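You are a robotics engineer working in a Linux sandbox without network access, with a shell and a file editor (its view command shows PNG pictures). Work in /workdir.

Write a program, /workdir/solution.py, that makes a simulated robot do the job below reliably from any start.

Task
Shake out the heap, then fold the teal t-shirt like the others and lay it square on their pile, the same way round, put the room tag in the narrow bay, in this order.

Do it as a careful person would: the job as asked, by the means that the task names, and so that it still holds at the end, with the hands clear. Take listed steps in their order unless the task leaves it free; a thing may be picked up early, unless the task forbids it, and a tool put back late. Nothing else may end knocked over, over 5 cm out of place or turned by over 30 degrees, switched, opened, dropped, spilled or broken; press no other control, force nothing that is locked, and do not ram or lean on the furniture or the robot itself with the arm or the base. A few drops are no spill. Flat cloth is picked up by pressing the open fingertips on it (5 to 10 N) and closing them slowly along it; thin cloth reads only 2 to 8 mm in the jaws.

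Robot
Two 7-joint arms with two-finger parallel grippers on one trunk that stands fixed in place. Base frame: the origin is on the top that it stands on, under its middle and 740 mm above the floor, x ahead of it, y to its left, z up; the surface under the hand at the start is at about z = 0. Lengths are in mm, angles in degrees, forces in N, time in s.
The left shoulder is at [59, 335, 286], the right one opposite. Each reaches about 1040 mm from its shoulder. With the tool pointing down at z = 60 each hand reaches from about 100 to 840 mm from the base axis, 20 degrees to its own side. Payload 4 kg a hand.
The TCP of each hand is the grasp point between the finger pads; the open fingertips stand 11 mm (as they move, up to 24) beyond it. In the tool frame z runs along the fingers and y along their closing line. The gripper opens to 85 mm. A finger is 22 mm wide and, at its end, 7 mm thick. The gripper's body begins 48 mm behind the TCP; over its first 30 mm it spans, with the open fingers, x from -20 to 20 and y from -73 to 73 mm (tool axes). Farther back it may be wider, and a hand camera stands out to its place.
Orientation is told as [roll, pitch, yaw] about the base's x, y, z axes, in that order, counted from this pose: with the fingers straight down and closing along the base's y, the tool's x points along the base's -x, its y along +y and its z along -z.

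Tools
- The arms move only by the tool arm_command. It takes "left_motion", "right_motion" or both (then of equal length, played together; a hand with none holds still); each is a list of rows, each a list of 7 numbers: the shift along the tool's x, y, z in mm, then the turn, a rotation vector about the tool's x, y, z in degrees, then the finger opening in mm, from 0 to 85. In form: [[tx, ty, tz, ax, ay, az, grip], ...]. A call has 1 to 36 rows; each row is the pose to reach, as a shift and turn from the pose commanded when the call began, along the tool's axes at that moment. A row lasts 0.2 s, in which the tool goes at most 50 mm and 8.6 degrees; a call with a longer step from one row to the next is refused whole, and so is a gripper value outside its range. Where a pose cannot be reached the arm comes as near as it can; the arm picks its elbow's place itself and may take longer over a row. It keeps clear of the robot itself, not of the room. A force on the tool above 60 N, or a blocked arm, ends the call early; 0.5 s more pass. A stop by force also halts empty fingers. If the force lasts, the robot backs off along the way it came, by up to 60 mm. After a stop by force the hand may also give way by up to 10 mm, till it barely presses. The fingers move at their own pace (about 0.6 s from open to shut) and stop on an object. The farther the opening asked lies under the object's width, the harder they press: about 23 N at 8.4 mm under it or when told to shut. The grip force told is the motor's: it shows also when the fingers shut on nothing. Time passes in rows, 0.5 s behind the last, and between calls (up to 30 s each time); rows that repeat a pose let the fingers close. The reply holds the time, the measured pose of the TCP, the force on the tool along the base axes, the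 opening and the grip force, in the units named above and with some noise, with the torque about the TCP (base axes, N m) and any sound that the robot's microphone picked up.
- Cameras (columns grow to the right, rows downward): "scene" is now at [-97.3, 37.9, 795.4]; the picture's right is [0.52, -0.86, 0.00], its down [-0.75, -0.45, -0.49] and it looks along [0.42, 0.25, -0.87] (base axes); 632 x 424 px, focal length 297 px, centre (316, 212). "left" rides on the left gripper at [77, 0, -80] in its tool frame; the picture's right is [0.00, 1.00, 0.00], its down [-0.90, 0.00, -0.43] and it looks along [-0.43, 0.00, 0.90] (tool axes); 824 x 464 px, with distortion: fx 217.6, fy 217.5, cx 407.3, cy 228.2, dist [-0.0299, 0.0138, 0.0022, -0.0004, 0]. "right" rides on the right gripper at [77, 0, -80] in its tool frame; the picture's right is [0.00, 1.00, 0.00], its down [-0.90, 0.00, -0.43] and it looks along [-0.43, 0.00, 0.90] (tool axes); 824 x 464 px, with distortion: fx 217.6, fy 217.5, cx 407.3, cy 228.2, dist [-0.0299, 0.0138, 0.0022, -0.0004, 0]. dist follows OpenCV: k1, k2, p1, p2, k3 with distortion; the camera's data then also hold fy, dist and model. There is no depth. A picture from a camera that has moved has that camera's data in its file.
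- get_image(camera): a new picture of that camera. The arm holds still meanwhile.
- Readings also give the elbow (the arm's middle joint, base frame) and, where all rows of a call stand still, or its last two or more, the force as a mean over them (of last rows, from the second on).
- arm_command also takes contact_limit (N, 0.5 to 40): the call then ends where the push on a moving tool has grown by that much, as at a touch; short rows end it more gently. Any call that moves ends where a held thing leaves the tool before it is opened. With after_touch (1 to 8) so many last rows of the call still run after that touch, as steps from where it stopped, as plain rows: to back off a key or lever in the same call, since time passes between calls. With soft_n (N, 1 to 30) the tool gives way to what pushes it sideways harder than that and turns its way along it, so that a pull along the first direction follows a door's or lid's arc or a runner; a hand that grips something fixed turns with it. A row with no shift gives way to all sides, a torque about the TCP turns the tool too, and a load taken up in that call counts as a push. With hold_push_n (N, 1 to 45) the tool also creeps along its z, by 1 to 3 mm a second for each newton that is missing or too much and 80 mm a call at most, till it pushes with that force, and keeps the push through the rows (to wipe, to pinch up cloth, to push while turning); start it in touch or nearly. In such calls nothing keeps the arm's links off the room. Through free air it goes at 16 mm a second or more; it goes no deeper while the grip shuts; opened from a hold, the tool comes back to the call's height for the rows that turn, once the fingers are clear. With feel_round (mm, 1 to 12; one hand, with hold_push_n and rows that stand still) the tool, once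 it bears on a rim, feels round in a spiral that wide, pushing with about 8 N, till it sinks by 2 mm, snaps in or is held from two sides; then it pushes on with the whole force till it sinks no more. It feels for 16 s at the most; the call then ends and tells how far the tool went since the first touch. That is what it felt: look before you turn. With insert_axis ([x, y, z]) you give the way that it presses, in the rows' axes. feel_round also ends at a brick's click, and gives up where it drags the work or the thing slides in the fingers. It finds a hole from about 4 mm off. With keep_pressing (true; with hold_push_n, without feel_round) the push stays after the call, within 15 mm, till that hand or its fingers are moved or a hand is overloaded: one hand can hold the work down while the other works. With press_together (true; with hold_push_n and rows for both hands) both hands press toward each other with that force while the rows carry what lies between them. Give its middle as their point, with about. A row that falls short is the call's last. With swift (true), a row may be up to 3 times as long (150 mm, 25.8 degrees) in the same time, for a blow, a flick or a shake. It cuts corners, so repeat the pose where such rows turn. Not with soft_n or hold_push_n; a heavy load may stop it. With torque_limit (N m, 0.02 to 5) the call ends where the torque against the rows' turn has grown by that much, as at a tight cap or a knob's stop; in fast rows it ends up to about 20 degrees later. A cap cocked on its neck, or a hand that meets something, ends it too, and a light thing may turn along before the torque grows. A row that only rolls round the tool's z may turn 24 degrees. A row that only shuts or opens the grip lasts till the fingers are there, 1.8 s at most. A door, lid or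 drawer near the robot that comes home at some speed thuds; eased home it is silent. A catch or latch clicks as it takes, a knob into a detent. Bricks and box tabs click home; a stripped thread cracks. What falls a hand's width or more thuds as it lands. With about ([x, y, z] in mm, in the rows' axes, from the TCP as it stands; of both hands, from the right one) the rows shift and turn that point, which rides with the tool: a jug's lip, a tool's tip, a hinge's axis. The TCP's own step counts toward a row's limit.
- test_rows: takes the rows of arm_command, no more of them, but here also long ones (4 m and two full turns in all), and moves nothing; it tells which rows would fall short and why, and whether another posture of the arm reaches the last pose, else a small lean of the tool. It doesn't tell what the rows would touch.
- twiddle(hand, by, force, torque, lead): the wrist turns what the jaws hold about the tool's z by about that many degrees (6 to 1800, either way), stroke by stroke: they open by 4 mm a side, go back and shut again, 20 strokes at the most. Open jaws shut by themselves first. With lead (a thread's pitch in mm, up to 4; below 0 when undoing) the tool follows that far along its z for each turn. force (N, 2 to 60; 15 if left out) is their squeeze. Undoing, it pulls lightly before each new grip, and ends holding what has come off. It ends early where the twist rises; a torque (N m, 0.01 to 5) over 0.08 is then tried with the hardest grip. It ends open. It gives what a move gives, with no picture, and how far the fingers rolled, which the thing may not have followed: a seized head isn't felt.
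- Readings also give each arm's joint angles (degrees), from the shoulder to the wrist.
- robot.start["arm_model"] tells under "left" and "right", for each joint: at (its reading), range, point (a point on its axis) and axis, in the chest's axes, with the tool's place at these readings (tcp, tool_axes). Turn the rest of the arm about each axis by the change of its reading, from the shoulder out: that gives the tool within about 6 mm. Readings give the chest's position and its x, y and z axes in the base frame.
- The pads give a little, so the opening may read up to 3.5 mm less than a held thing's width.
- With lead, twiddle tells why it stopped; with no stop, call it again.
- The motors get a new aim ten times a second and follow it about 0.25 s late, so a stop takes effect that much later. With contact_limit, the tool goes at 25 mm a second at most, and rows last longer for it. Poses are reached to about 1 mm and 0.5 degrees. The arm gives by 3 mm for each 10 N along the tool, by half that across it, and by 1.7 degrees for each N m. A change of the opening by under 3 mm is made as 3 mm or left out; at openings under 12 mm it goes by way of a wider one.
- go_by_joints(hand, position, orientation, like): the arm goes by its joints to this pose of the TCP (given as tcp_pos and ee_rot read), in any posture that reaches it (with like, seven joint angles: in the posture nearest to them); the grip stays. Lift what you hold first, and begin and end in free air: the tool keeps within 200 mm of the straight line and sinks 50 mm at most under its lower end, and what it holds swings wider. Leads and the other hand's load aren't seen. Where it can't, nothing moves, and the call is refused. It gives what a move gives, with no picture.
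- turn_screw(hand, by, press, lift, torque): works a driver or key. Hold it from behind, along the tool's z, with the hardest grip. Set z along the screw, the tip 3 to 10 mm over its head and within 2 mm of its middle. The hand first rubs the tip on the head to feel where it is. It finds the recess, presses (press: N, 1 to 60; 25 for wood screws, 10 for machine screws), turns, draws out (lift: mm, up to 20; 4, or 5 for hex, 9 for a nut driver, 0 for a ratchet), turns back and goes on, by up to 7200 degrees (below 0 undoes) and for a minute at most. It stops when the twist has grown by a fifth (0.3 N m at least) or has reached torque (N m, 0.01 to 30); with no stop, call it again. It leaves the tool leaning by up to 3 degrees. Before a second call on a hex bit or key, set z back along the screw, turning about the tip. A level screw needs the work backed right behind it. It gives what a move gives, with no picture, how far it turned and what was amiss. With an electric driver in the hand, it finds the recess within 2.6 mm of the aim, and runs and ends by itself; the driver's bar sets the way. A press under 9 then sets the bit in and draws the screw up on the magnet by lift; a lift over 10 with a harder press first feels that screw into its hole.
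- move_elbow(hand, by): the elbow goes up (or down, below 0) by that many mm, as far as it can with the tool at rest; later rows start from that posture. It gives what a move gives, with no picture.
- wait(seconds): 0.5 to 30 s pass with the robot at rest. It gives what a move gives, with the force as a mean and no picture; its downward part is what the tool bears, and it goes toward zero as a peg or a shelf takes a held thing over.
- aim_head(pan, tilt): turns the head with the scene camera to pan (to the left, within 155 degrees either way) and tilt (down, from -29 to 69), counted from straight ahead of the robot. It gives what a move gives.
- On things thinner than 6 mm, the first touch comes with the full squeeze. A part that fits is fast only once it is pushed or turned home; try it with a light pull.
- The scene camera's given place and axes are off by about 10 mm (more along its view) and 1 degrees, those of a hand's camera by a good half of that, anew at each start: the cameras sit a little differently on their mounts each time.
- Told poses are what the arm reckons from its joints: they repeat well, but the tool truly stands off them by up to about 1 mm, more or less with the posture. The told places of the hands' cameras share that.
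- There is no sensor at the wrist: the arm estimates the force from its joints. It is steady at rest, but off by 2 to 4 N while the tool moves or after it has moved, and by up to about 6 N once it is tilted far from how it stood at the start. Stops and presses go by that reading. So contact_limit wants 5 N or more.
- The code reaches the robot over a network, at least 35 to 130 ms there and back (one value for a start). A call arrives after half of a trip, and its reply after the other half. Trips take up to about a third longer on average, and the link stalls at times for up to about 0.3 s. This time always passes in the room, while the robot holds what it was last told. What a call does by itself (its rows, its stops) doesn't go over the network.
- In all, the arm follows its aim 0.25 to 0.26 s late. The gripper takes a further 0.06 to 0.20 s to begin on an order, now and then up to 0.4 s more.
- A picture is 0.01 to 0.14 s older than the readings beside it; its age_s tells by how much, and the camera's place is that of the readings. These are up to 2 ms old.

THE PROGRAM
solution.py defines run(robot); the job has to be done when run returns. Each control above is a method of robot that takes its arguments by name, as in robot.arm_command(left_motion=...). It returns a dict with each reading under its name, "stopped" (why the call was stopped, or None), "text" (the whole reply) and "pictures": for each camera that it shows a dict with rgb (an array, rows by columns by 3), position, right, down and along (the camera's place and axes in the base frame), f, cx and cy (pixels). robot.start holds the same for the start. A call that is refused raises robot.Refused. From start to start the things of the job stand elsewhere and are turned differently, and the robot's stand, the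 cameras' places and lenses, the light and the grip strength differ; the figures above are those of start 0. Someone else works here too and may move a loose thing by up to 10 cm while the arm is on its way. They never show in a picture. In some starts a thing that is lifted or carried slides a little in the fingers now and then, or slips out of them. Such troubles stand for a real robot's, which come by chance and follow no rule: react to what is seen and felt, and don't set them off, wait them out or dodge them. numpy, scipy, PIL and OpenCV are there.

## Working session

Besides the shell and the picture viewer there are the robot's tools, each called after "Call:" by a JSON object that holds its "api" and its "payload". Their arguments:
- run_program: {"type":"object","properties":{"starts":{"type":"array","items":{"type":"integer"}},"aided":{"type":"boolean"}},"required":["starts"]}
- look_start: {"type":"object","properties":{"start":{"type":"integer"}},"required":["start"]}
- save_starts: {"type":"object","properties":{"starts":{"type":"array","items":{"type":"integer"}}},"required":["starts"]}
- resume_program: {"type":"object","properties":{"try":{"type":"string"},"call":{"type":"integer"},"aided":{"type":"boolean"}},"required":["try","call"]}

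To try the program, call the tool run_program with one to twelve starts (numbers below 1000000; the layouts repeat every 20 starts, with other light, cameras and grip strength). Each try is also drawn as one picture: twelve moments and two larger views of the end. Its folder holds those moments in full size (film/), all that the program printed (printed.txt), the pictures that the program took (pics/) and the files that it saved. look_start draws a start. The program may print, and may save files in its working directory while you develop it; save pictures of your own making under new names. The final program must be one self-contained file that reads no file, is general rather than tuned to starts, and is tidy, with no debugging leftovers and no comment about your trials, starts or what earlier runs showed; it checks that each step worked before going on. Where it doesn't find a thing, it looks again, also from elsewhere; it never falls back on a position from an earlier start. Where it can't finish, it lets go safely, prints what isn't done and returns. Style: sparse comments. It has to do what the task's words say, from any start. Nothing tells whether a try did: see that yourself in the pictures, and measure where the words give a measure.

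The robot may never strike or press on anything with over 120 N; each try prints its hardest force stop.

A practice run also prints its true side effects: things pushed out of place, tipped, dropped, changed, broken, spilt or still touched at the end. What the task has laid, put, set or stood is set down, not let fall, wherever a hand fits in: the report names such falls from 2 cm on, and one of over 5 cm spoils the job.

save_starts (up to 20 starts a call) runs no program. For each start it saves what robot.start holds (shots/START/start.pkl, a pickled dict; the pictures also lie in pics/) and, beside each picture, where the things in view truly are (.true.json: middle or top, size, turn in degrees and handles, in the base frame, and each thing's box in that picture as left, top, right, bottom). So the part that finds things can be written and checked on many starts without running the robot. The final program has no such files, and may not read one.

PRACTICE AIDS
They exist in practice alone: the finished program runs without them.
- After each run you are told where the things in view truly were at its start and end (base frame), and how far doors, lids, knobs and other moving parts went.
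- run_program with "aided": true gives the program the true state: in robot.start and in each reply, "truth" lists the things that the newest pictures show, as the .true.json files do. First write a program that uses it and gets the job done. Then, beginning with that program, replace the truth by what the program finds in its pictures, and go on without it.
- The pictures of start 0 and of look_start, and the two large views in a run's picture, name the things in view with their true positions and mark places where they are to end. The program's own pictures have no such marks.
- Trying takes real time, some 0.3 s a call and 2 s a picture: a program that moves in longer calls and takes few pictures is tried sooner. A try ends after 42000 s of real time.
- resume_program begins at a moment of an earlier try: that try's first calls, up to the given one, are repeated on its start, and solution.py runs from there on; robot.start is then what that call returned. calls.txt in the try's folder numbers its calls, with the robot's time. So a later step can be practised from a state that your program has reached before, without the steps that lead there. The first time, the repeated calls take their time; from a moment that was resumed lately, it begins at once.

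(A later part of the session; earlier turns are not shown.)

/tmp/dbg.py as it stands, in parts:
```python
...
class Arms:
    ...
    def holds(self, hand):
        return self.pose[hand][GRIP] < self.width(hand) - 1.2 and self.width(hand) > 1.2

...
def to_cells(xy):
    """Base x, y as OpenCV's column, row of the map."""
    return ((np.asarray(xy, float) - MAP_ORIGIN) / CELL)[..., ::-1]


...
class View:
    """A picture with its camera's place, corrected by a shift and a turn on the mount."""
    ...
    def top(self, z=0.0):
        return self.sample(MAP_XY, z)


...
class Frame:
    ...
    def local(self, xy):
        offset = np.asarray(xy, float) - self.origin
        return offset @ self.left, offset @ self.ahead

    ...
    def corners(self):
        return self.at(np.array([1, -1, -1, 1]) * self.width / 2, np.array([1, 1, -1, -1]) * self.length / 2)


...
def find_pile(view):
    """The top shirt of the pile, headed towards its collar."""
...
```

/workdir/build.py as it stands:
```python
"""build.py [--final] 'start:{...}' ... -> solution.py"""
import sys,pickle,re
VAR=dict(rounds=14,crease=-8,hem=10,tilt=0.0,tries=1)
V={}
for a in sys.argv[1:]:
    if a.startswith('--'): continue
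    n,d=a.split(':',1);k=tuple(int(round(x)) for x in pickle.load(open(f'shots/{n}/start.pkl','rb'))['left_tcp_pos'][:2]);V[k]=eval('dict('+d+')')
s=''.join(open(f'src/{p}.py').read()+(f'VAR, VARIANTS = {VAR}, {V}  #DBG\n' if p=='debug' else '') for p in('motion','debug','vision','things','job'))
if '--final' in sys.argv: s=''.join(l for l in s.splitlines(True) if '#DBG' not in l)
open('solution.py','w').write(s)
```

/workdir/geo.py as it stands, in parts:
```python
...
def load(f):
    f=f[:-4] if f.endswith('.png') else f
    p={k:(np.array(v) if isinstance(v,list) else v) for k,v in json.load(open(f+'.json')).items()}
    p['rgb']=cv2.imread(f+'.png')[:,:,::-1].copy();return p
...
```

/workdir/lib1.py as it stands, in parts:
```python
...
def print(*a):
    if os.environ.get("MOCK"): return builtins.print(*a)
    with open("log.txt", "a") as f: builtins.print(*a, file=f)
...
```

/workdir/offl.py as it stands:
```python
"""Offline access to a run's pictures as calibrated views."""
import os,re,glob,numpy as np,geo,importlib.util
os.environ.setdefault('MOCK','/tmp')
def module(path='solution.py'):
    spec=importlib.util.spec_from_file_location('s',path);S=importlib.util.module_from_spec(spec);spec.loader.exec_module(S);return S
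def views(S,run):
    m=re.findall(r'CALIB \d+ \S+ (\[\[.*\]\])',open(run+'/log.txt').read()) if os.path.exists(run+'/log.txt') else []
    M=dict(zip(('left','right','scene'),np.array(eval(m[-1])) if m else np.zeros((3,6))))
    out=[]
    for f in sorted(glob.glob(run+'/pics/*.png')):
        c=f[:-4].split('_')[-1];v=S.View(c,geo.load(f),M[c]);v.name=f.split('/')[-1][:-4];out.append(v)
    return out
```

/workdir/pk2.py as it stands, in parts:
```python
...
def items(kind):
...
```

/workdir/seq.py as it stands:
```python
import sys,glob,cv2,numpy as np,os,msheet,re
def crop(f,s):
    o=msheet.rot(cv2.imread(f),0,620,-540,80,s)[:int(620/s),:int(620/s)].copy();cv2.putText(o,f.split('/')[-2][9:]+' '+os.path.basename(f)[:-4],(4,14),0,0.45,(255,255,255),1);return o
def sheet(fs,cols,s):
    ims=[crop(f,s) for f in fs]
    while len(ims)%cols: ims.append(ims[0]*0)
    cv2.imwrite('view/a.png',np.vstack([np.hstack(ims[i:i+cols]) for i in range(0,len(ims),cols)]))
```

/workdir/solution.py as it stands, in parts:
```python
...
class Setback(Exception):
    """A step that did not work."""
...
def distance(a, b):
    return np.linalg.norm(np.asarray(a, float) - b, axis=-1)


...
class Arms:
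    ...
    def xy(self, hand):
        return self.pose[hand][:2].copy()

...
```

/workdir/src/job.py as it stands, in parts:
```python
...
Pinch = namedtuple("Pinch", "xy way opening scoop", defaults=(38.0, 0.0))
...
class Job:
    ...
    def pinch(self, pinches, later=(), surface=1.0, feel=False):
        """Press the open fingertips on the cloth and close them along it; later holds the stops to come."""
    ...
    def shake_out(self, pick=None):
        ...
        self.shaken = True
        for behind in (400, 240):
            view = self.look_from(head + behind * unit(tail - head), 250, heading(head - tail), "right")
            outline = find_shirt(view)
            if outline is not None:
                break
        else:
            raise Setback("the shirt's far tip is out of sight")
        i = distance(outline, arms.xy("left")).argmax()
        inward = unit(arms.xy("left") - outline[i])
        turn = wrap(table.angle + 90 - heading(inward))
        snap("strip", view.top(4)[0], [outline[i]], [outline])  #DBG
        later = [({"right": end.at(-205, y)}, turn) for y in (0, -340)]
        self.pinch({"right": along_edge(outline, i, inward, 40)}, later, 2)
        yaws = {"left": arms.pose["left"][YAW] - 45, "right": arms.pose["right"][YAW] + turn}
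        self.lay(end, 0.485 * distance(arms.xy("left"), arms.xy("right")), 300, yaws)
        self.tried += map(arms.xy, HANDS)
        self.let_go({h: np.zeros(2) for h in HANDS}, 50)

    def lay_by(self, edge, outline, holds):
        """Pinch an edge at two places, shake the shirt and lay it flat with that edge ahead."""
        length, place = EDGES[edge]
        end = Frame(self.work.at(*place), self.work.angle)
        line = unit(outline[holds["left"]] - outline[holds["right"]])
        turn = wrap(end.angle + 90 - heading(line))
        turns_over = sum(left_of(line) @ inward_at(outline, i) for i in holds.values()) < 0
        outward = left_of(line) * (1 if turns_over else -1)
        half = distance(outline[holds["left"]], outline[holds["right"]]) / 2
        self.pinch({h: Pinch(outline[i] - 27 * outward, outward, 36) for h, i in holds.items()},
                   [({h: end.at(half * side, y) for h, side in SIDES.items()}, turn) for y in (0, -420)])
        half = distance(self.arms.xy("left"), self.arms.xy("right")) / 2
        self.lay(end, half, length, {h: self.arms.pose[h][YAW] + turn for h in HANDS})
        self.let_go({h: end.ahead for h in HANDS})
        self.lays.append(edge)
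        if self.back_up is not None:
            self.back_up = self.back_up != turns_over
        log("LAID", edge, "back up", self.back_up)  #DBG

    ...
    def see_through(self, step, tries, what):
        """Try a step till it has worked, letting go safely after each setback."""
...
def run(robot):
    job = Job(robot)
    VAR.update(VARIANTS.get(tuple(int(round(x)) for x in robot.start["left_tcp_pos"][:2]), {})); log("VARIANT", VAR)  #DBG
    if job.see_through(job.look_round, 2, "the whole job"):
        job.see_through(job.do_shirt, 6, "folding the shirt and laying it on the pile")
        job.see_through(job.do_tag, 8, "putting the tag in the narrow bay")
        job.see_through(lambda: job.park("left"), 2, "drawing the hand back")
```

View /workdir/view/a.png

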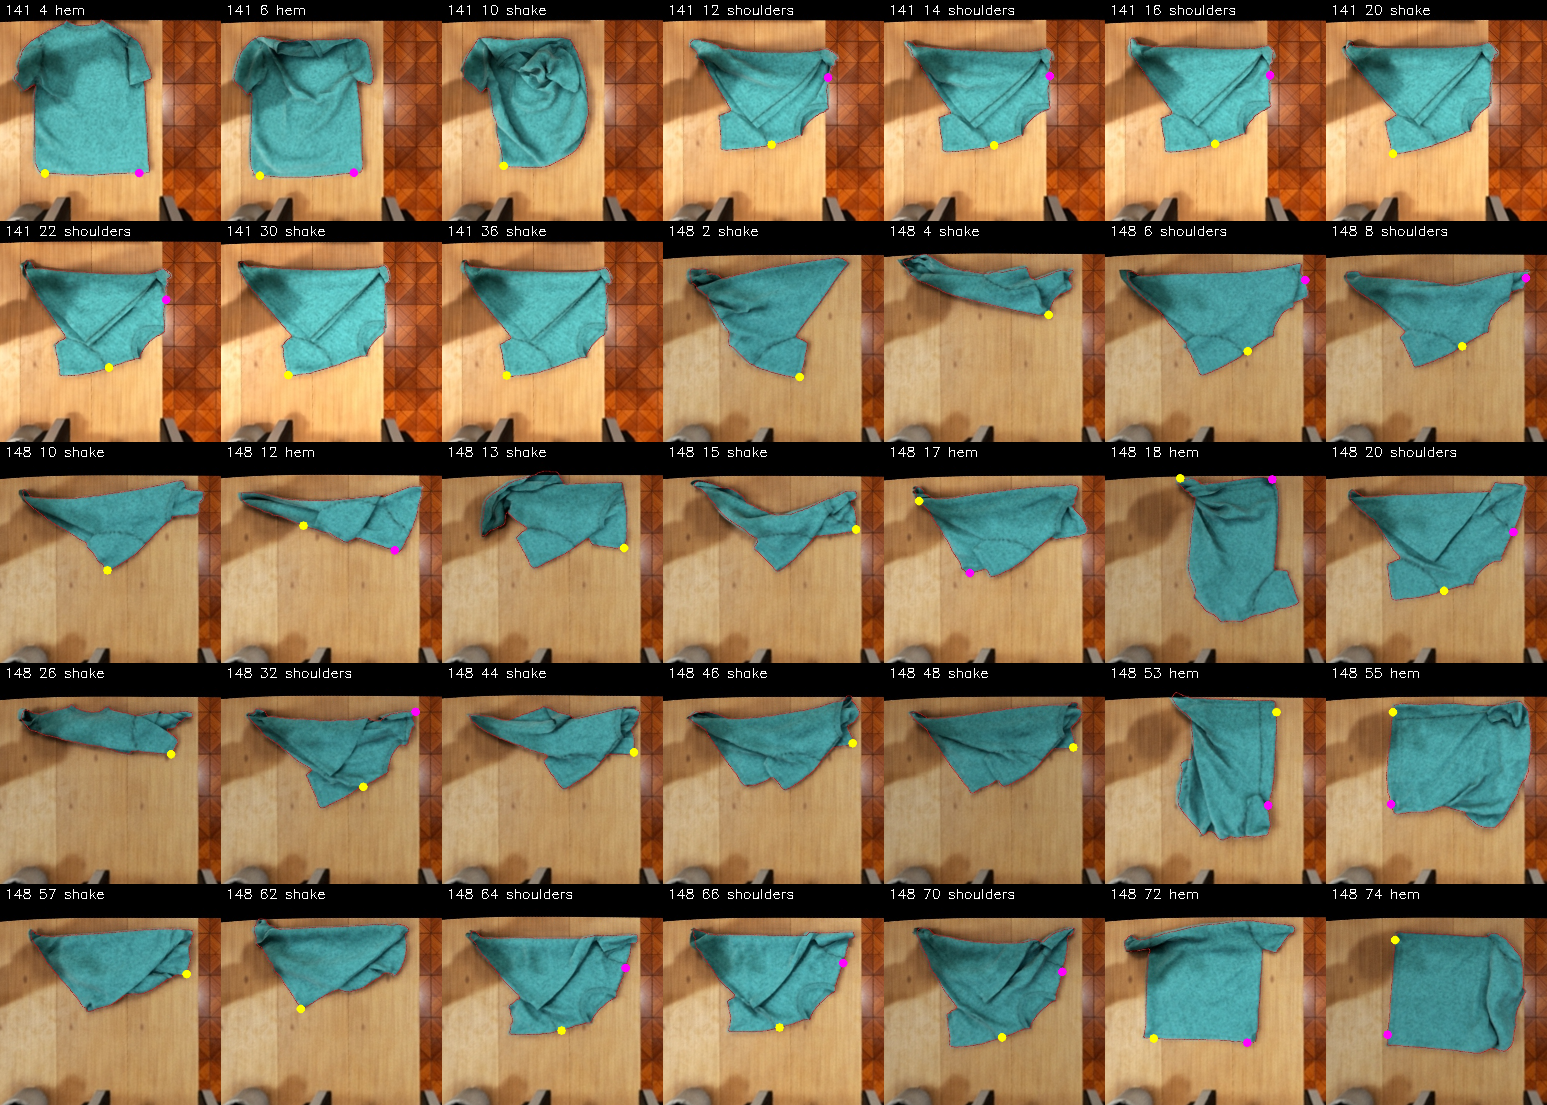

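```bash
cd /workdir && python - <<'E'
def sub(path,a,b):
    s=open(path).read();assert s.count(a)==1,(path,a,s.count(a));open(path,'w').write(s.replace(a,b))
J='src/job.py'
sub(J,'''        self.pinch({h: Pinch(outline[i] - 27 * outward, outward, 36) for h, i in holds.items()},
''','''        on_table = outline + np.outer(np.maximum(18 - self.table.local(outline)[0], 0), self.table.left)
        self.pinch({h: Pinch(on_table[i] - 27 * outward, outward, 36) for h, i in holds.items()},
''')
sub(J,'''    if job.see_through(job.look_round, 2''','''    job.shaken = robot.start["t"] > 1  #DBG
    if job.see_through(job.look_round, 2''')
sub('build.py',"VAR=dict(rounds=14,crease=-8,hem=10,tilt=0.0,tries=1)","VAR={}")
E
python build.py; sh mk.sh 1 1 9
```

```text
--- 1
PLACE trunk 385 tray 573 top 531.0
MOVE 11 {'swift': True} t=9.3 miss 0 r [330, -560, 290, -90, -6, 5] w 85.0 q[-11,14,38,92,-8,85,140] 
PACKAGE [260.  32.] 50.1 210 205 x -109.0 135.0 full 0.93 creased 11.25
SETBACK the folded shirt is not of the pile's size
MOVE 3  t=243.0 miss 0 l [218, 134, 260, -135, -14, 16] w 85.0 q[62,12,13,102,-2,88,-92] r [342, -54, 260, -135, -1, 2] w 60.0 q[65,13,28,97,-9,71,11] 
PACKAGE [268.  26.] 49.2 206 183 x -107.0 110.0 full 0.94 creased 20.25
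MOVE 7 {'swift': True} t=1080.0 miss 0 r [330, -560, 290, -90, -6, 5] w 50.0 q[-67,16,-36,90,8,85,121] 
PACKAGE [590. 369.] 678.9 226 204 x -110.0 119.0 full 0.84 creased 198.0
FINAL beyond (left right collar fold) [23. 22. -8. -3.] box [ 8. -2.] 3.9
MOVE 10 {'swift': True} t=1115.0 miss 0 l [718, 356, 146, -131, -6, 10] w 44.0 q[3,64,1,25,8,97,-50] r [602, 260, 149, -131, 3, 23] w 44.0 q[44,65,12,25,-27,73,13] 
PACKAGE [601. 358.] 683.8 211 191 x -101.0 108.0 full 0.85 creased 0.0
FINAL beyond (left right collar fold) [ 15.  19. -32.   8.] box [  8. -18.] 8.8
MOVE 10 {'swift': True} t=1136.4 miss 0 l [724, 360, 149, -126, -5, 16] w 44.0 q[6,64,5,25,11,96,-57] r [626, 248, 152, -126, 0, 29] w 44.0 q[38,67,9,25,-34,72,24] 
  !! {'STRETCH': 25}
MOVE 12  t=1143.4 miss 0 l [559, 516, 263, -135, -5, 17] w 2.4 q[-7,33,4,68,16,82,-37] r [445, 421, 263, -135, 5, 33] w 2.4 q[61,58,16,25,-29,67,-7] 
  !! {'STRETCH': 25}
MOVE 13  t=1147.3 miss 0 l [707, 368, 60, -135, -5, 17] w 2.4 q[6,64,4,42,13,81,-52] r [593, 273, 60, -135, 2, 28] w 2.4 q[44,67,10,41,-34,56,19] 
PACKAGE [612. 369.] 671.3 215 193 x -107.0 121.0 full 0.83 creased 6.75
FINAL beyond (left right collar fold) [  9.  30. -20.  15.] box [ -8. -18.] -3.7
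SETBACK the shirt does not lie square on the pile
MOVE 3  t=1156.4 miss 0 l [569, 374, 280, -175, 0, 0] w 50.0 q[-12,29,-12,69,6,82,-4] r [330, -560, 290, -90, -6, 5] w 50.0 q[-20,14,26,91,-5,84,137] 
  !! {'HANDS': (-1, [247.0, 515.0, 55.0], [233.0, 358.0, 113.0])}
MOVE 3 {'swift': True} t=1185.0 miss 0 r [233, 358, 89, -95, 0, 1] w 40.0 q[75,68,-4,25,4,86,9] 
  !! {'HANDS': (-36, [247.0, 515.0, 55.0], [233.0, 358.0, 43.0])}
MOVE 3  t=1186.4 miss 0 r [233, 358, 4, -95, 0, 0] w 40.0 q[75,73,-4,29,4,77,8] 
  !! {'HANDS': (-28, [247.0, 515.0, 55.0], [248.0, 357.0, 23.0])}
MOVE 8 {'hold_push_n': 7} t=1188.8 miss 5 r [254, 356, -1, -95, 0, 0] w 2.4 q[73,75,-4,27,4,78,10] 
  !! {'HANDS': (-9, [249.0, 504.0, 75.0], [262.0, 341.0, 47.0])}
MOVE 23 {'swift': True} t=1194.2 miss 0 l [213, 4, 306, -306, -10, 1] w 2.4 q[15,22,-62,88,10,85,49] r [322, -105, 306, -45, -17, 9] w 2.4 q[3,15,-29,90,-9,87,104] 
  !! {'STRETCH': 28}
MOVE 8 {'hold_push_n': 7} t=1388.6 miss 5 r [256, 67, -1, -91, 0, 0] w 2.4 q[52,43,-18,107,22,33,5] 
SETBACK the shirt does not come to lie open
MOVE 3  t=1441.6 miss 0 l [361, 343, 67, -141, 0, 0] w 60.0 q[-25,24,-28,130,23,30,-61] r [662, 43, 67, -45, 0, 0] w 60.0 q[27,72,-28,25,27,86,97] 
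SETBACK the shirt does not come to lie open
MOVE 3  t=1444.4 miss 0 l [361, 343, 180, -141, -7, 0] w 70.0 q[-33,16,-38,113,10,61,-48] r [662, 43, 180, -45, 4, 2] w 70.0 q[26,63,-29,24,26,91,97] 
SETBACK the shirt does not come to lie open
MOVE 3  t=1446.8 miss 0 l [361, 343, 180, -141, -7, 0] w 80.0 q[-33,16,-38,113,10,61,-48] r [662, 43, 180, -45, 4, 2] w 80.0 q[26,63,-29,24,26,91,97] 
SETBACK the shirt does not come to lie open
MOVE 3  t=1449.2 miss 0 l [361, 343, 180, -141, -7, 0] w 85.0 q[-33,16,-38,113,10,61,-48] r [662, 43, 180, -45, 4, 2] w 85.0 q[26,63,-29,24,26,91,97] 
TAG IN BAY (array([25.,  0.]), 1)
MOVE 9 {'swift': True} t=1476.8 miss 0 l [480, 330, 290, -90, 0, 0] w 85.0 q[8,15,11,87,-3,78,-87] 
== start 1 t 1477 awake 896
--- 9
PLACE trunk 385 tray 583 top 541.0
MOVE 2 {'swift': True} t=15.9 miss 0 r [330, -560, 290, -90, -6, 5] w 85.0 q[-10,15,40,92,-8,85,141] 
PACKAGE [278.  29.] 51.3 213 173 x -95.0 91.0 full 0.92 creased 0.0
MOVE 7 {'swift': True} t=250.2 miss 0 r [330, -560, 290, -90, -6, 5] w 50.0 q[-11,15,39,92,-8,85,141] 
  !! {'STRETCH': 25}
MOVE 24  t=264.3 miss 0 l [553, 532, 270, -129, -10, 4] w 2.4 q[-18,39,1,53,6,96,-32] r [458, 419, 270, -129, 8, 33] w 2.4 q[61,58,15,25,-25,66,-2] 
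  !! {'STRETCH': 25}
MOVE 13  t=268.2 miss 0 l [721, 395, 60, -129, -8, 4] w 2.4 q[-4,71,1,25,4,92,-47] r [626, 282, 60, -129, 8, 22] w 2.4 q[46,73,13,25,-26,63,15] 
PACKAGE [615. 399.] 679.3 234 191 x -103.0 101.0 full 0.92 creased 15.75
FINAL beyond (left right collar fold) [ 2. 17.  4.  4.] box [-9. -2.] -1.7
MOVE 2 {'swift': True} t=277.1 miss 0 r [330, -560, 290, -90, -6, 5] w 40.0 q[-20,13,26,91,-5,84,137] 
TAG IN BAY (array([25., -0.]), 0)
MOVE 8 {'swift': True} t=299.5 miss 0 l [480, 330, 290, -90, 0, 0] w 85.0 q[-5,16,-7,87,2,78,-92] 
== start 9 t 300 awake 144
```

```bash
cd /workdir && python - <<'E'
def sub(path,a,b):
    s=open(path).read();assert s.count(a)==1,(path,a,s.count(a));open(path,'w').write(s.replace(a,b))
sub('src/job.py','''        i = distance(outline, arms.xy("left")).argmax()
''','''        i = distance(outline, arms.xy("left")).argmax()
        if distance(outline[i], arms.xy("left")) < 240:
            raise Setback("the shirt does not unfold")
''')
E
python build.py; sed -n 84,92p runs/015_start148/calls.txt; sed -n 160,168p runs/015_start141/calls.txt; grep -n 'start\["pictures"\]' solution.py; grep -h -A0 "'hold_push_n'" runs/014_start2[1-5]/log.txt | head -4 | cut -c1-200
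```

```text
84 202.7 s arm_command
85 204.8 s arm_command
86 207.4 s arm_command
87 207.5 s get_image
88 207.5 s get_image
89 211.0 s arm_command
90 212.9 s arm_command
91 212.9 s get_image
92 215.8 s arm_command
160 382.9 s arm_command
161 387.6 s arm_command
162 391.2 s arm_command
163 391.3 s get_image
164 393.2 s arm_command
165 394.4 s arm_command
166 396.6 s arm_command
167 402.9 s arm_command
168 406.4 s arm_command
835:        views = [self.eyes.view(c, p) for c, p in self.robot.start["pictures"].items()]
[174] MOVE 8 {'hold_push_n': 7} t=25.5 miss 3 l [595, 719, 2, -162, 0, 0] w 4.9 F [0.8, 0.5, 7.1] q[-41,64,-12,52,12,64,12] 
--
[772] MOVE 8 {'hold_push_n': 7} t=45.5 miss 3 r [376, 137, 3, -73, 0, 0] w 4.6 F [-3.9, -1.8, 6.2] q[43,55,-25,80,26,51,32] 
--
```

```bash
cd /workdir && sed -n 150,163p runs/015_start141/calls.txt; ls runs/015_start141/pics | grep png | sed -n 28,42p; sed -n 74,88p runs/015_start148/calls.txt; ls runs/015_start148/pics | grep png | sed -n 15,25p
```

```text
150 362.0 s arm_command
151 363.8 s move_elbow
152 363.9 s get_image
153 364.2 s get_image
154 368.6 s arm_command
155 370.5 s arm_command
156 370.6 s get_image
157 372.9 s arm_command
158 374.1 s arm_command
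159 376.4 s arm_command
160 382.9 s arm_command
161 387.6 s arm_command
162 391.2 s arm_command
163 391.3 s get_image
102_left.png
1038_left.png
1039_right.png
103_right.png
1042_left.png
1049_right.png
1057_left.png
1058_right.png
1062_left.png
1069_right.png
1078_left.png
1079_right.png
1083_left.png
1090_right.png
1098_left.png
74 169.8 s arm_command
75 172.1 s arm_command
76 178.3 s arm_command
77 182.9 s arm_command
78 186.4 s arm_command
79 186.4 s get_image
80 188.3 s arm_command
81 189.6 s arm_command
82 192.3 s arm_command
83 198.4 s arm_command
84 202.7 s arm_command
85 204.8 s arm_command
86 207.4 s arm_command
87 207.5 s get_image
88 207.5 s get_image
051_right.png
062_left.png
063_right.png
067_left.png
077_right.png
088_left.png
089_right.png
094_left.png
102_right.png
112_left.png
113_right.png
```

```bash
cd /workdir && for n in 141 148; do grep get_image runs/015_start$n/calls.txt | head -32 | awk '{printf "%s ",$1}'; echo; ls runs/015_start$n/pics | grep png | sort -n | sed -n 4,35p | cut -d_ -f1 | tr '\n' ' '; echo; done
```

```text
2 3 5 6 8 9 12 20 28 29 37 38 48 49 57 58 68 69 79 80 90 91 101 102 112 113 116 124 132 133 136 143 
002 003 005 006 009 010 014 025 036 037 048 049 064 065 075 076 089 090 102 103 115 116 128 129 141 142 145 155 164 165 169 177 
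2 3 5 6 8 9 12 20 28 29 32 39 47 48 51 58 67 68 72 79 87 88 91 98 106 107 111 118 126 127 136 137 
002 003 006 007 009 010 014 025 036 037 041 051 062 063 067 077 088 089 094 102 112 113 117 125 135 136 140 149 158 159 169 170 
```

Call:
{"api": "resume_program", "payload": {"try": "015_start148", "call": 66}}

```text
start 148: the program ran to its end; ended at 549 s after 212 calls; force stops 0; side effects: none; picture: runs/016_start148/film.png
truly, at the start (base frame, mm): teal t-shirt middle [559.0, 626.0, 32.0], its own corners (two of the hem, then the upper outer ends) [[509.0, 564.0, 1.0], [551.0, 623.0, 1.0], [665.0, 596.0, 1.0], [465.0, 637.0, 1.0]], the middle of its top edge [632.0, 673.0, 5.0], 21% lying open; room tag middle [203.0, -259.0, 9.0], turned 34.0 degrees; narrow bay top [778.0, 225.0, 6.0], turned 53.0 degrees; red tape gun middle [373.0, 720.0, 29.0], turned 45.0 degrees; folded yellow t-shirt middle [657.0, 318.0, 37.0], turned 54.0 degrees
truly, at the end (base frame, mm): teal t-shirt middle [620.0, 306.0, 57.0], its own corners (two of the hem, then the upper outer ends) [[576.0, 324.0, 55.0], [581.0, 381.0, 55.0], [578.0, 336.0, 53.0], [582.0, 305.0, 59.0]], the middle of its top edge [530.0, 359.0, 27.0], 28% lying open; room tag middle [203.0, -259.0, 9.0], turned 34.0 degrees; narrow bay top [778.0, 225.0, 6.0], turned 53.0 degrees; folded yellow t-shirt middle [657.0, 318.0, 37.0], turned 54.0 degrees; folded red t-shirt middle [645.0, 319.0, 16.0], turned 53.0 degrees; washing tray middle [677.0, 301.0, 9.0], turned 53.0 degrees
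Not done: putting the tag in the narrow bay, as the tag has been moved.
```

```bash
cd /workdir && grep -vE 'MOVE|ELBOW' runs/016_start148/log.txt | cut -c1-220; ls runs/016_start148
```

```text
[2365] VARIANT {}
[2393] CALIB 102 0.29 [[-0.24, 4.79, -8.73, 0.12, 0.12, 0.07], [4.44, -0.19, 11.71, -0.08, 0.19, 0.25], [0.0, 0.0, 0.0, 0.0, 0.0, 0.0]]
[2393] TABLE [353. -10.] 56.5 0.001
[2393] TABLE [ 535. -139.] 44.75 0.146
[2393] ENDS [0.0125 0.0036]
[2394] PLACE trunk 475 tray 559 top 500.0
[2411] FIT [524. -45.] 280 666
[2411] COLLAR 1.8 -1 gap 8 hem 214 shoulder 25 34
[2411] SEAM [0.29 0.35] True None
TEXT None | t: 172.9 | left hand out of reach, approached as far as the arm can: row 4 (row 4: the arm would meet the other arm; short by 68.0 mm and 9.0 degrees) | left joints allow a turn about the tool's z of: [290.0,
TEXT None | t: 175.3 | left hand out of reach, approached as far as the arm can: row 1 (row 1: the arm would meet the other arm; short by 24.0 mm and 3.0 degrees) | left joints allow a turn about the tool's z of: [40.0, 
[2430] SETBACK an arm does not get to its place
TEXT None | t: 179.5 | left hand out of reach, approached as far as the arm can: row 1 (row 1: the arm would meet the other arm; short by 28.0 mm and 0.0 degrees) | left joints allow a turn about the tool's z of: [280.0,
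TEXT None | t: 181.1 | left hand out of reach, approached as far as the arm can: row 1 (row 1: the arm would meet the other arm; short by 7.0 mm and 0.0 degrees) | left joints allow a turn about the tool's z of: [110.0, 
[2450] FIT [524. -48.] 280 660
[2450] COLLAR 1.63 -1 gap 11 hem 210 shoulder 27 33
[2450] SEAM [0.36 0.43] True None
[2724] LAID shoulders back up False
[2753] FIT [555. 189.] 46 912
[2753] COLLAR 5.14 9 gap 21 hem 48 shoulder 23 12
[2753] SEAM [0.9  0.84] False False
[2969] LAID shoulders back up False
[2980] FIT [547. 192.] 42 1110
[2980] COLLAR 1.06 6 gap 12 hem 4 shoulder 12 19
[2980] SEAM [1.68 1.65] True False
[3284] LAID side back up False
[3302] FIT [206.  99.] 152 726
[3302] COLLAR 0.89 1 gap 4 hem 29 shoulder 47 49
[3302] SEAM [1.53 1.5 ] True False
[3457] FIT [205.  91.] 154 678
[3457] COLLAR 0.7 2 gap 12 hem 38 shoulder 51 62
[3457] SEAM [1.5  1.33] True False
[3736] LAID shoulders back up True
[3754] FIT [574. 217.] 62 750
[4040] LAID hem back up False
[4054] FIT [ 288. -166.] 228 756
[4054] COLLAR 2.89 7 gap 39 hem 20 shoulder 23 41
[4287] LAID shoulders back up True
[4307] FIT [572. 157.] 38 1104
[4307] COLLAR 4.46 1 gap 19 hem 4 shoulder 14 21
[4321] SEAM [0] False True
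[4321] OPEN sides [ 154. -158.] angle 37.3 38 y -425.0 1.0 hem -420.0 x -194.0 228.0 area 133141
[4321] SIDE -1 [116, 159, 193, 176, 144, 155, 159, 161, 165, 49]
[4475] SIDE -1 [83, 85, 86, 81, 83, 83, 82, 79, 76, 65]
[4475] SIDE 1 [152, 212, 226, 205, 155, 155, 155, 155, 153, 140]
[4683] SIDE 1 [68, 79, 85, 89, 93, 94, 94, 93, 89, 78]
[4683] STRIP [395.  23.] 35.1 438 178
[5067] PACKAGE [282. -64.] 40.9 227 182 x -97.0 95.0 full 0.90 creased 24.75
[5085] ENDS [0.0107 0.0045]
[5085] PILE [657. 318.] 145.0 219 182
[5383] ENDS [0.0142 0.0059]
[5383] PILE AGAIN (array([31., 41.]), np.float64(11.0))
[5551] PACKAGE [615. 312.] 330.5 229 193 x -101.0 101.0 full 0.86 creased 0.0
[5551] FINAL beyond (left right collar fold) [  7.  10. -14.   8.] box [ -0. -10.] -5.4
[5561] BAY [754. 224.] 148.9 0.036
[5561] BAY [500. 390.] 333.9 0.005
[5562] BAY [779. 226.] 143.7 0.11
[5581] TAG (array([ 202.3, -257.4]), 34, 74, 31)
[5581] SETBACK the tag has been moved
[5599] BAY [754. 225.] 148.9 0.034
[5599] BAY [502. 391.] 332.9 0.005
[5600] BAY [778. 227.] 143.4 0.11
[5623] TAG (array([ 202.3, -257.5]), 35, 74, 32)
[5623] SETBACK the tag has been moved
[5645] BAY [754. 224.] 148.9 0.036
[5645] BAY [501. 390.] 332.7 0.004
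[5646] BAY [778. 226.] 143.4 0.11
[5661] TAG (array([ 202.6, -257. ]), 34, 74, 32)
[5661] SETBACK the tag has been moved
[5681] BAY [754. 225.] 148.9 0.037
[5681] BAY [495. 387.] 329.4 0.004
[5683] BAY [779. 227.] 143.7 0.11
[5703] TAG (array([ 202.3, -257.4]), 34, 74, 31)
[5703] SETBACK the tag has been moved
[5721] BAY [754. 225.] 148.9 0.036
[5721] BAY [502. 390.] 330.9 0.005
[5723] BAY [778. 226.] 143.4 0.109
[5739] TAG (array([ 202.3, -257.3]), 35, 74, 31)
[5739] SETBACK the tag has been moved
[5755] BAY [754. 225.] 148.9 0.036
[5755] BAY [502. 390.] 331.2 0.005
[5756] BAY [778. 226.] 143.4 0.111
[5774] TAG (array([ 202.6, -257.4]), 34, 74, 32)
[5774] SETBACK the tag has been moved
[5793] BAY [754. 224.] 148.9 0.036
[5793] BAY [501. 390.] 334.4 0.005
[5795] BAY [778. 226.] 143.4 0.11
[5812] TAG (array([ 202.1, -257. ]), 34, 74, 31)
[5812] SETBACK the tag has been moved
[5829] BAY [754. 225.] 148.9 0.036
[5830] BAY [502. 390.] 331.2 0.006
[5831] BAY [779. 227.] 143.7 0.11
[5847] TAG (array([ 202.3, -257. ]), 35, 74, 31)
[5847] SETBACK the tag has been moved
calls.txt
film
film.png
log.txt
pics
printed.txt
s01_open.jpg
s02_open.jpg
s03_open.jpg
s04_open.jpg
s05_open.jpg
s06_open.jpg
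s07_open.jpg
s08_open.jpg
s09_open.jpg
s10_side.jpg
s11_side.jpg
s12_half.jpg
s13_final.jpg
solution.py
```

View /workdir/runs/016_start148/film.png

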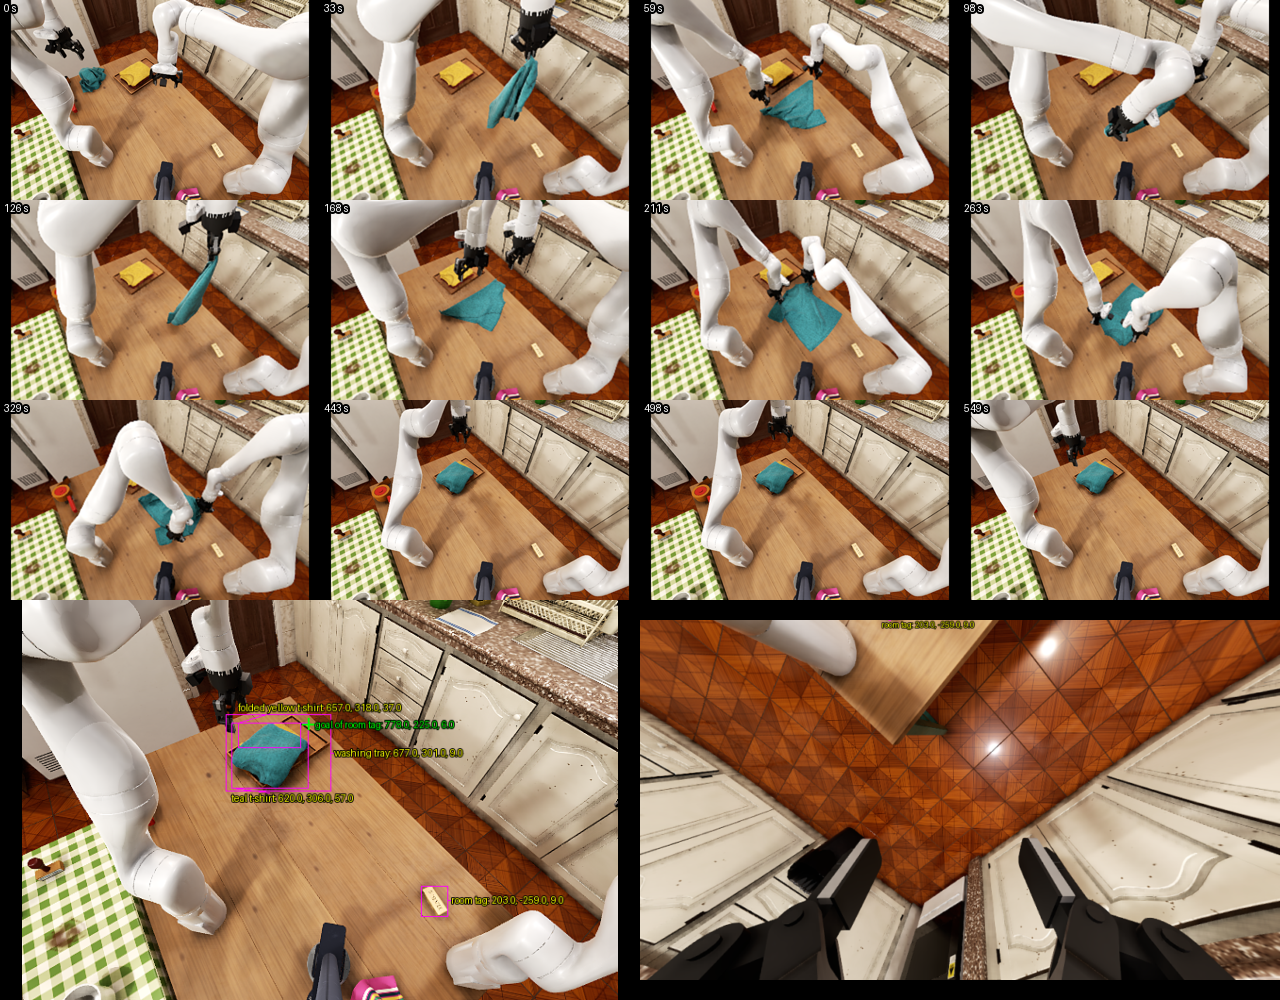

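```bash
cd /workdir && ls runs/016_start148/pics | grep png | sort -n | tr '\n' ' '; grep -h 'PILE AGAIN' runs/01[2-4]*/log.txt | cut -c1-100; cat > t13.py <<'E'
import offl,geo,glob,os,numpy as np,cv2
S=offl.module('/tmp/dbg.py');S.log=lambda *a:None
d='runs/016_start148';fs=sorted(glob.glob(d+'/pics/*.png'),key=lambda f:int(os.path.basename(f).split('_')[0]))
mount=dict(left=np.array([-0.24, 4.79, -8.73, 0.12, 0.12, 0.07]),right=np.array([4.44, -0.19, 11.71, -0.08, 0.19, 0.25]),scene=np.zeros(6))
i=[k for k,f in enumerate(fs) if 'scene' in f][0];ims=[]
for f in fs[i-2:i+1]:
    c=f[:-4].split('_')[-1];v=S.View(c,geo.load(f),mount[c]);p=S.find_pile(v);print(f,p and (p.origin,p.angle,p.length,p.width))
    im=np.ascontiguousarray(v.top(40)[0][:,:,::-1])
    if p: cv2.polylines(im,[np.round(S.to_cells(p.corners())).astype(np.int32)],True,(0,0,255),1)
    ims.append(im[380:700,440:800])
cv2.imwrite('view/a.png',np.hstack(ims))
import pickle;print(pickle.load(open('runs/015_start148/rec.pkl','rb'))[0])
E
python t13.py
```

```text
090_left.png 091_right.png 093_left.png 094_right.png 096_left.png 097_right.png 100_left.png 101_right.png 110_left.png 111_right.png 122_left.png 123_right.png 133_left.png 134_right.png 146_left.png 147_right.png 156_left.png 157_right.png 167_left.png 168_right.png 179_left.png 180_right.png 192_left.png 193_right.png 196_left.png 205_left.png 206_right.png 213_left.png 214_right.png 224_left.png 225_right.png 228_left.png 236_left.png 237_right.png 238_scene.png 244_left.png 247_left.png 248_scene.png 251_left.png 256_left.png 257_scene.png 260_left.png 265_left.png 266_scene.png 269_left.png 274_left.png 275_scene.png 278_left.png 283_left.png 284_scene.png 287_left.png 292_left.png 293_scene.png 296_left.png 301_left.png 302_scene.png 305_left.png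 310_left.png 311_scene.png 314_left.png [3741] PILE AGAIN (array([-1.,  1.]), np.float64(2.4))
[3439] PILE AGAIN (array([ 2., -3.]), np.float64(-0.2))
[3535] PILE AGAIN (array([ 0., -0.]), np.float64(11.8))
[3596] PILE AGAIN (array([-3., -1.]), np.float64(0.3))
[6983] PILE AGAIN (array([-4., -1.]), np.float64(1.0))
[3529] PILE AGAIN (array([-1.,  1.]), np.float64(1.1))
[4011] PILE AGAIN (array([-3.,  9.]), np.float64(0.6))
[3436] PILE AGAIN (array([-3., -1.]), np.float64(0.5))
[3477] PILE AGAIN (array([-4.,  0.]), np.float64(2.6))
[3765] PILE AGAIN (array([4., 1.]), np.float64(8.0))
[4383] PILE AGAIN (array([-0.,  2.]), np.float64(8.1))
[2642] PILE AGAIN (array([-2.,  1.]), np.float64(0.4))
[3497] PILE AGAIN (array([-2., -0.]), np.float64(0.1))
[2676] PILE AGAIN (array([ 9., -1.]), np.float64(17.5))
[2564] PILE AGAIN (array([-0.,  1.]), np.float64(1.6))
[2715] PILE AGAIN (array([1., 2.]), np.float64(6.0))
[3153] PILE AGAIN (array([ 5., -0.]), np.float64(13.6))
[4195] PILE AGAIN (array([-3.,  1.]), np.float64(3.3))
[3178] PILE AGAIN (array([-3.,  0.]), np.float64(0.2))
[3469] PILE AGAIN (array([-3.,  0.]), np.float64(-0.1))
[3171] PILE AGAIN (array([-2., -0.]), np.float64(0.1))
[3208] PILE AGAIN (array([-2., -1.]), np.float64(0.8))
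[3274] PILE AGAIN (array([-4.,  0.]), np.float64(-0.5))
[3396] PILE AGAIN (array([-5., -0.]), np.float64(0.8))
[3735] PILE AGAIN (array([-1., -1.]), np.float64(-0.0))
[3177] PILE AGAIN (array([4., 1.]), np.float64(10.5))
[3584] PILE AGAIN (array([-2.,  1.]), np.float64(0.4))
runs/016_start148/pics/236_left.png None
runs/016_start148/pics/237_right.png None
runs/016_start148/pics/238_scene.png (array([605.51082769, 316.18086899]), np.float64(155.94682417214173), np.float64(215.56476392828816), np.float64(181.02400662643402))
{'left': array([-7.27690559e-01,  3.31228572e+00, -8.65042631e+00,  6.64674943e-03,
        2.56777003e-01,  5.21564638e-03]), 'right': array([ 4.51649114, -0.01907023, 12.94486314,  0.01567604,  0.16506387,
        0.15357588]), 'scene': array([  2.59691527, -10.34728638, -11.18647769,   1.21130181,
         0.67689509,  -0.14231327])}
```

View /workdir/view/a.png

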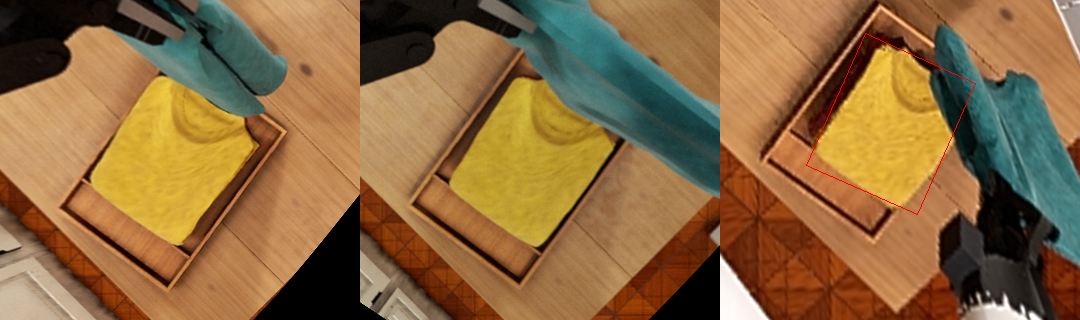

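```bash
cd /workdir && grep -nE 'MOVE|ELBOW|TEXT|SETBACK|LAID' runs/016_start148/log.txt | sed -n 4,32p | sed -e 's/F \[[^]]*\]//g' | cut -c1-260; grep -l 'has been moved' runs/*/log.txt; python - <<'E'
import seq,glob
seq.sheet(sorted(glob.glob('runs/016_start148/s*.jpg'))[:12],6,2.4)
E
```

```text
10:[2406] MOVE 9 {'swift': True} t=168.2 miss 1 l [336, 129, 345, -135, -10, 7] w 85.3  q[58,14,29,82,-5,98,-74] r [459, -59, 345, -135, 0, 0] w 50.0  q[38,24,7,65,-3,91,13] 
14:[2421] MOVE 4 {'swift': True} t=172.9 miss 67 l [389, 1, 144, -165, -2, 2] w 36.5  q[33,32,-18,92,10,60,-68] r [645, 7, 89, -174, 0, 0] w 35.9  q[29,61,-2,41,1,78,-25] 
15:TEXT None | t: 172.9 | left hand out of reach, approached as far as the arm can: row 4 (row 4: the arm would meet the other arm; short by 68.0 mm and 9.0 degrees) | left joints allow a turn about the tool's z of: [290.0, -40.0] | right joints allow a turn a
16:[2427] MOVE 1 {'swift': True} t=175.3 miss 24 l [397, -22, 108, -171, -1, 1] w 36.5  q[23,41,-38,90,28,59,-78] r [647, 6, 89, -174, 0, 0] w 35.9  q[29,61,-3,41,3,78,-25] 
17:TEXT None | t: 175.3 | left hand out of reach, approached as far as the arm can: row 1 (row 1: the arm would meet the other arm; short by 24.0 mm and 3.0 degrees) | left joints allow a turn about the tool's z of: [40.0, -60.0] | right joints allow a turn ab
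18:[2430] ELBOW left 25 176.5 [28.3, 38.8, -28.7, 90.8, 20.6, 57.0, -72.2]
19:[2430] SETBACK an arm does not get to its place
20:[2433] MOVE 3  t=178.0 miss 1 l [397, -22, 108, -171, -1, 1] w 50.5  q[28,39,-29,91,21,57,-72] r [646, 6, 89, -174, 0, 0] w 50.0  q[29,61,-3,41,3,78,-25] 
21:[2437] MOVE 2  t=179.5 miss 64 l [397, -21, 116, -171, -1, 1] w 50.5  q[28,38,-29,90,20,58,-72] r [645, 6, 133, -174, 0, 0] w 50.0  q[29,60,-3,37,3,84,-24] 
22:TEXT None | t: 179.5 | left hand out of reach, approached as far as the arm can: row 1 (row 1: the arm would meet the other arm; short by 28.0 mm and 0.0 degrees) | left joints allow a turn about the tool's z of: [280.0, -120.0] | right joints allow a turn 
23:[2441] MOVE 5 {'swift': True} t=181.1 miss 287 l [397, -22, 128, -171, -1, 1] w 50.5  q[28,37,-29,90,20,60,-71] r [645, 6, 137, -174, 0, 0] w 50.0  q[29,59,-3,36,3,84,-24] 
24:TEXT None | t: 181.1 | left hand out of reach, approached as far as the arm can: row 1 (row 1: the arm would meet the other arm; short by 7.0 mm and 0.0 degrees) | left joints allow a turn about the tool's z of: [110.0, 0.0] | right joints allow a turn abou
25:[2447] MOVE 4 {'swift': True} t=183.2 miss 2 l [337, 129, 344, -136, -10, 7] w 85.3  q[19,15,-22,80,5,98,-86] r [460, -57, 344, -135, 0, 0] w 50.0  q[26,24,-14,65,6,91,6] 
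29:[2457] MOVE 4 {'swift': True} t=186.1 miss 2 l [403, -34, 89, -174, 0, 0] w 36.5  q[30,41,-27,91,22,54,-70] r [645, 5, 90, -174, 0, 0] w 35.9  q[29,61,-2,41,2,78,-25] 
30:[2482] MOVE 3  t=188.0 miss 1 l [401, -34, 4, -174, 0, 0] w 36.5  q[32,48,-24,95,26,43,-74] r [645, 6, 4, -174, 0, 0] w 35.9  q[29,66,-2,47,2,67,-25] 
31:[2542] MOVE 8 {'hold_push_n': 7} t=190.7 miss 3 l [401, -18, 3, -174, 0, 0] w 2.4  q[30,48,-24,97,27,41,-73] r [646, 24, 4, -174, 0, 0] w 4.3  q[30,68,-2,43,2,69,-26] 
32:[2635] MOVE 20 {'swift': True} t=196.0 miss 6 l [123, -62, 382, -225, -1, 4] w 2.4  q[53,19,-42,70,12,99,-47] r [298, -238, 380, -225, -20, -5] w 4.3  q[26,8,9,84,-3,109,-62] 
33:[2696] MOVE 16  t=199.8 miss 4 l [427, 240, 7, -226, 0, 0] w 2.4  q[-1,38,-21,119,30,28,3] r [601, 64, 8, -225, 0, 0] w 4.3  q[38,65,5,48,-5,67,-79] 
34:[2724] MOVE 5  t=201.4 miss 4 l [439, 251, 69, -225, 0, 0] w 35.9  q[-10,32,-30,115,25,39,9] r [612, 76, 67, -225, 0, 0] w 36.5  q[38,64,6,38,-5,78,-80] 
35:[2724] LAID shoulders back up False
36:[2744] MOVE 7 {'swift': True} t=204.5 miss 2 l [339, 130, 345, -136, -10, 7] w 85.3  q[54,14,25,81,-5,98,-74] r [459, -60, 345, -135, 0, 0] w 51.3  q[5,33,-57,64,27,96,-10] 
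37:[2749] ELBOW right 29 206.5 [20.6, 25.2, -23.3, 64.8, 9.7, 91.6, 3.3]
41:[2760] MOVE 5 {'swift': True} t=209.4 miss 2 l [436, 244, 89, -221, 0, 0] w 36.5  q[-10,30,-32,114,22,42,7] r [626, 77, 88, -222, 0, 0] w 36.5  q[45,69,46,31,-42,89,-66] 
42:[2768] MOVE 3  t=210.6 miss 2 l [437, 245, 4, -222, 0, 0] w 36.5  q[-3,40,-22,117,31,29,0] r [626, 76, 5, -222, 0, 0] w 36.5  q[47,73,44,38,-42,79,-63] 
43:[2800] MOVE 8 {'hold_push_n': 7} t=212.7 miss 3 l [426, 232, 2, -222, 0, 0] w 3.2  q[0,39,-21,119,31,27,-3] r [617, 64, 5, -221, 0, 0] w 2.7  q[48,70,43,45,-42,75,-60] 
44:[2881] MOVE 20 {'swift': True} t=218.0 miss 4 l [121, -60, 385, -225, -1, 4] w 2.7  q[51,19,-46,70,13,100,-48] r [300, -240, 383, -225, -20, -4] w 2.7  q[58,10,50,85,-6,110,-54] 
45:[2945] MOVE 16  t=221.9 miss 2 l [425, 242, 6, -225, 0, 0] w 2.7  q[-3,39,-23,119,32,28,1] r [602, 60, 5, -225, 0, 0] w 2.7  q[48,67,36,50,-35,71,-64] 
46:[2969] MOVE 5  t=223.4 miss 3 l [437, 255, 69, -225, 0, 0] w 35.9  q[-11,32,-32,115,27,40,8] r [613, 72, 65, -225, 0, 0] w 35.6  q[46,66,36,40,-33,81,-68] 
47:[2969] LAID shoulders back up False
runs/012_start14/log.txt
runs/016_start148/log.txt
```

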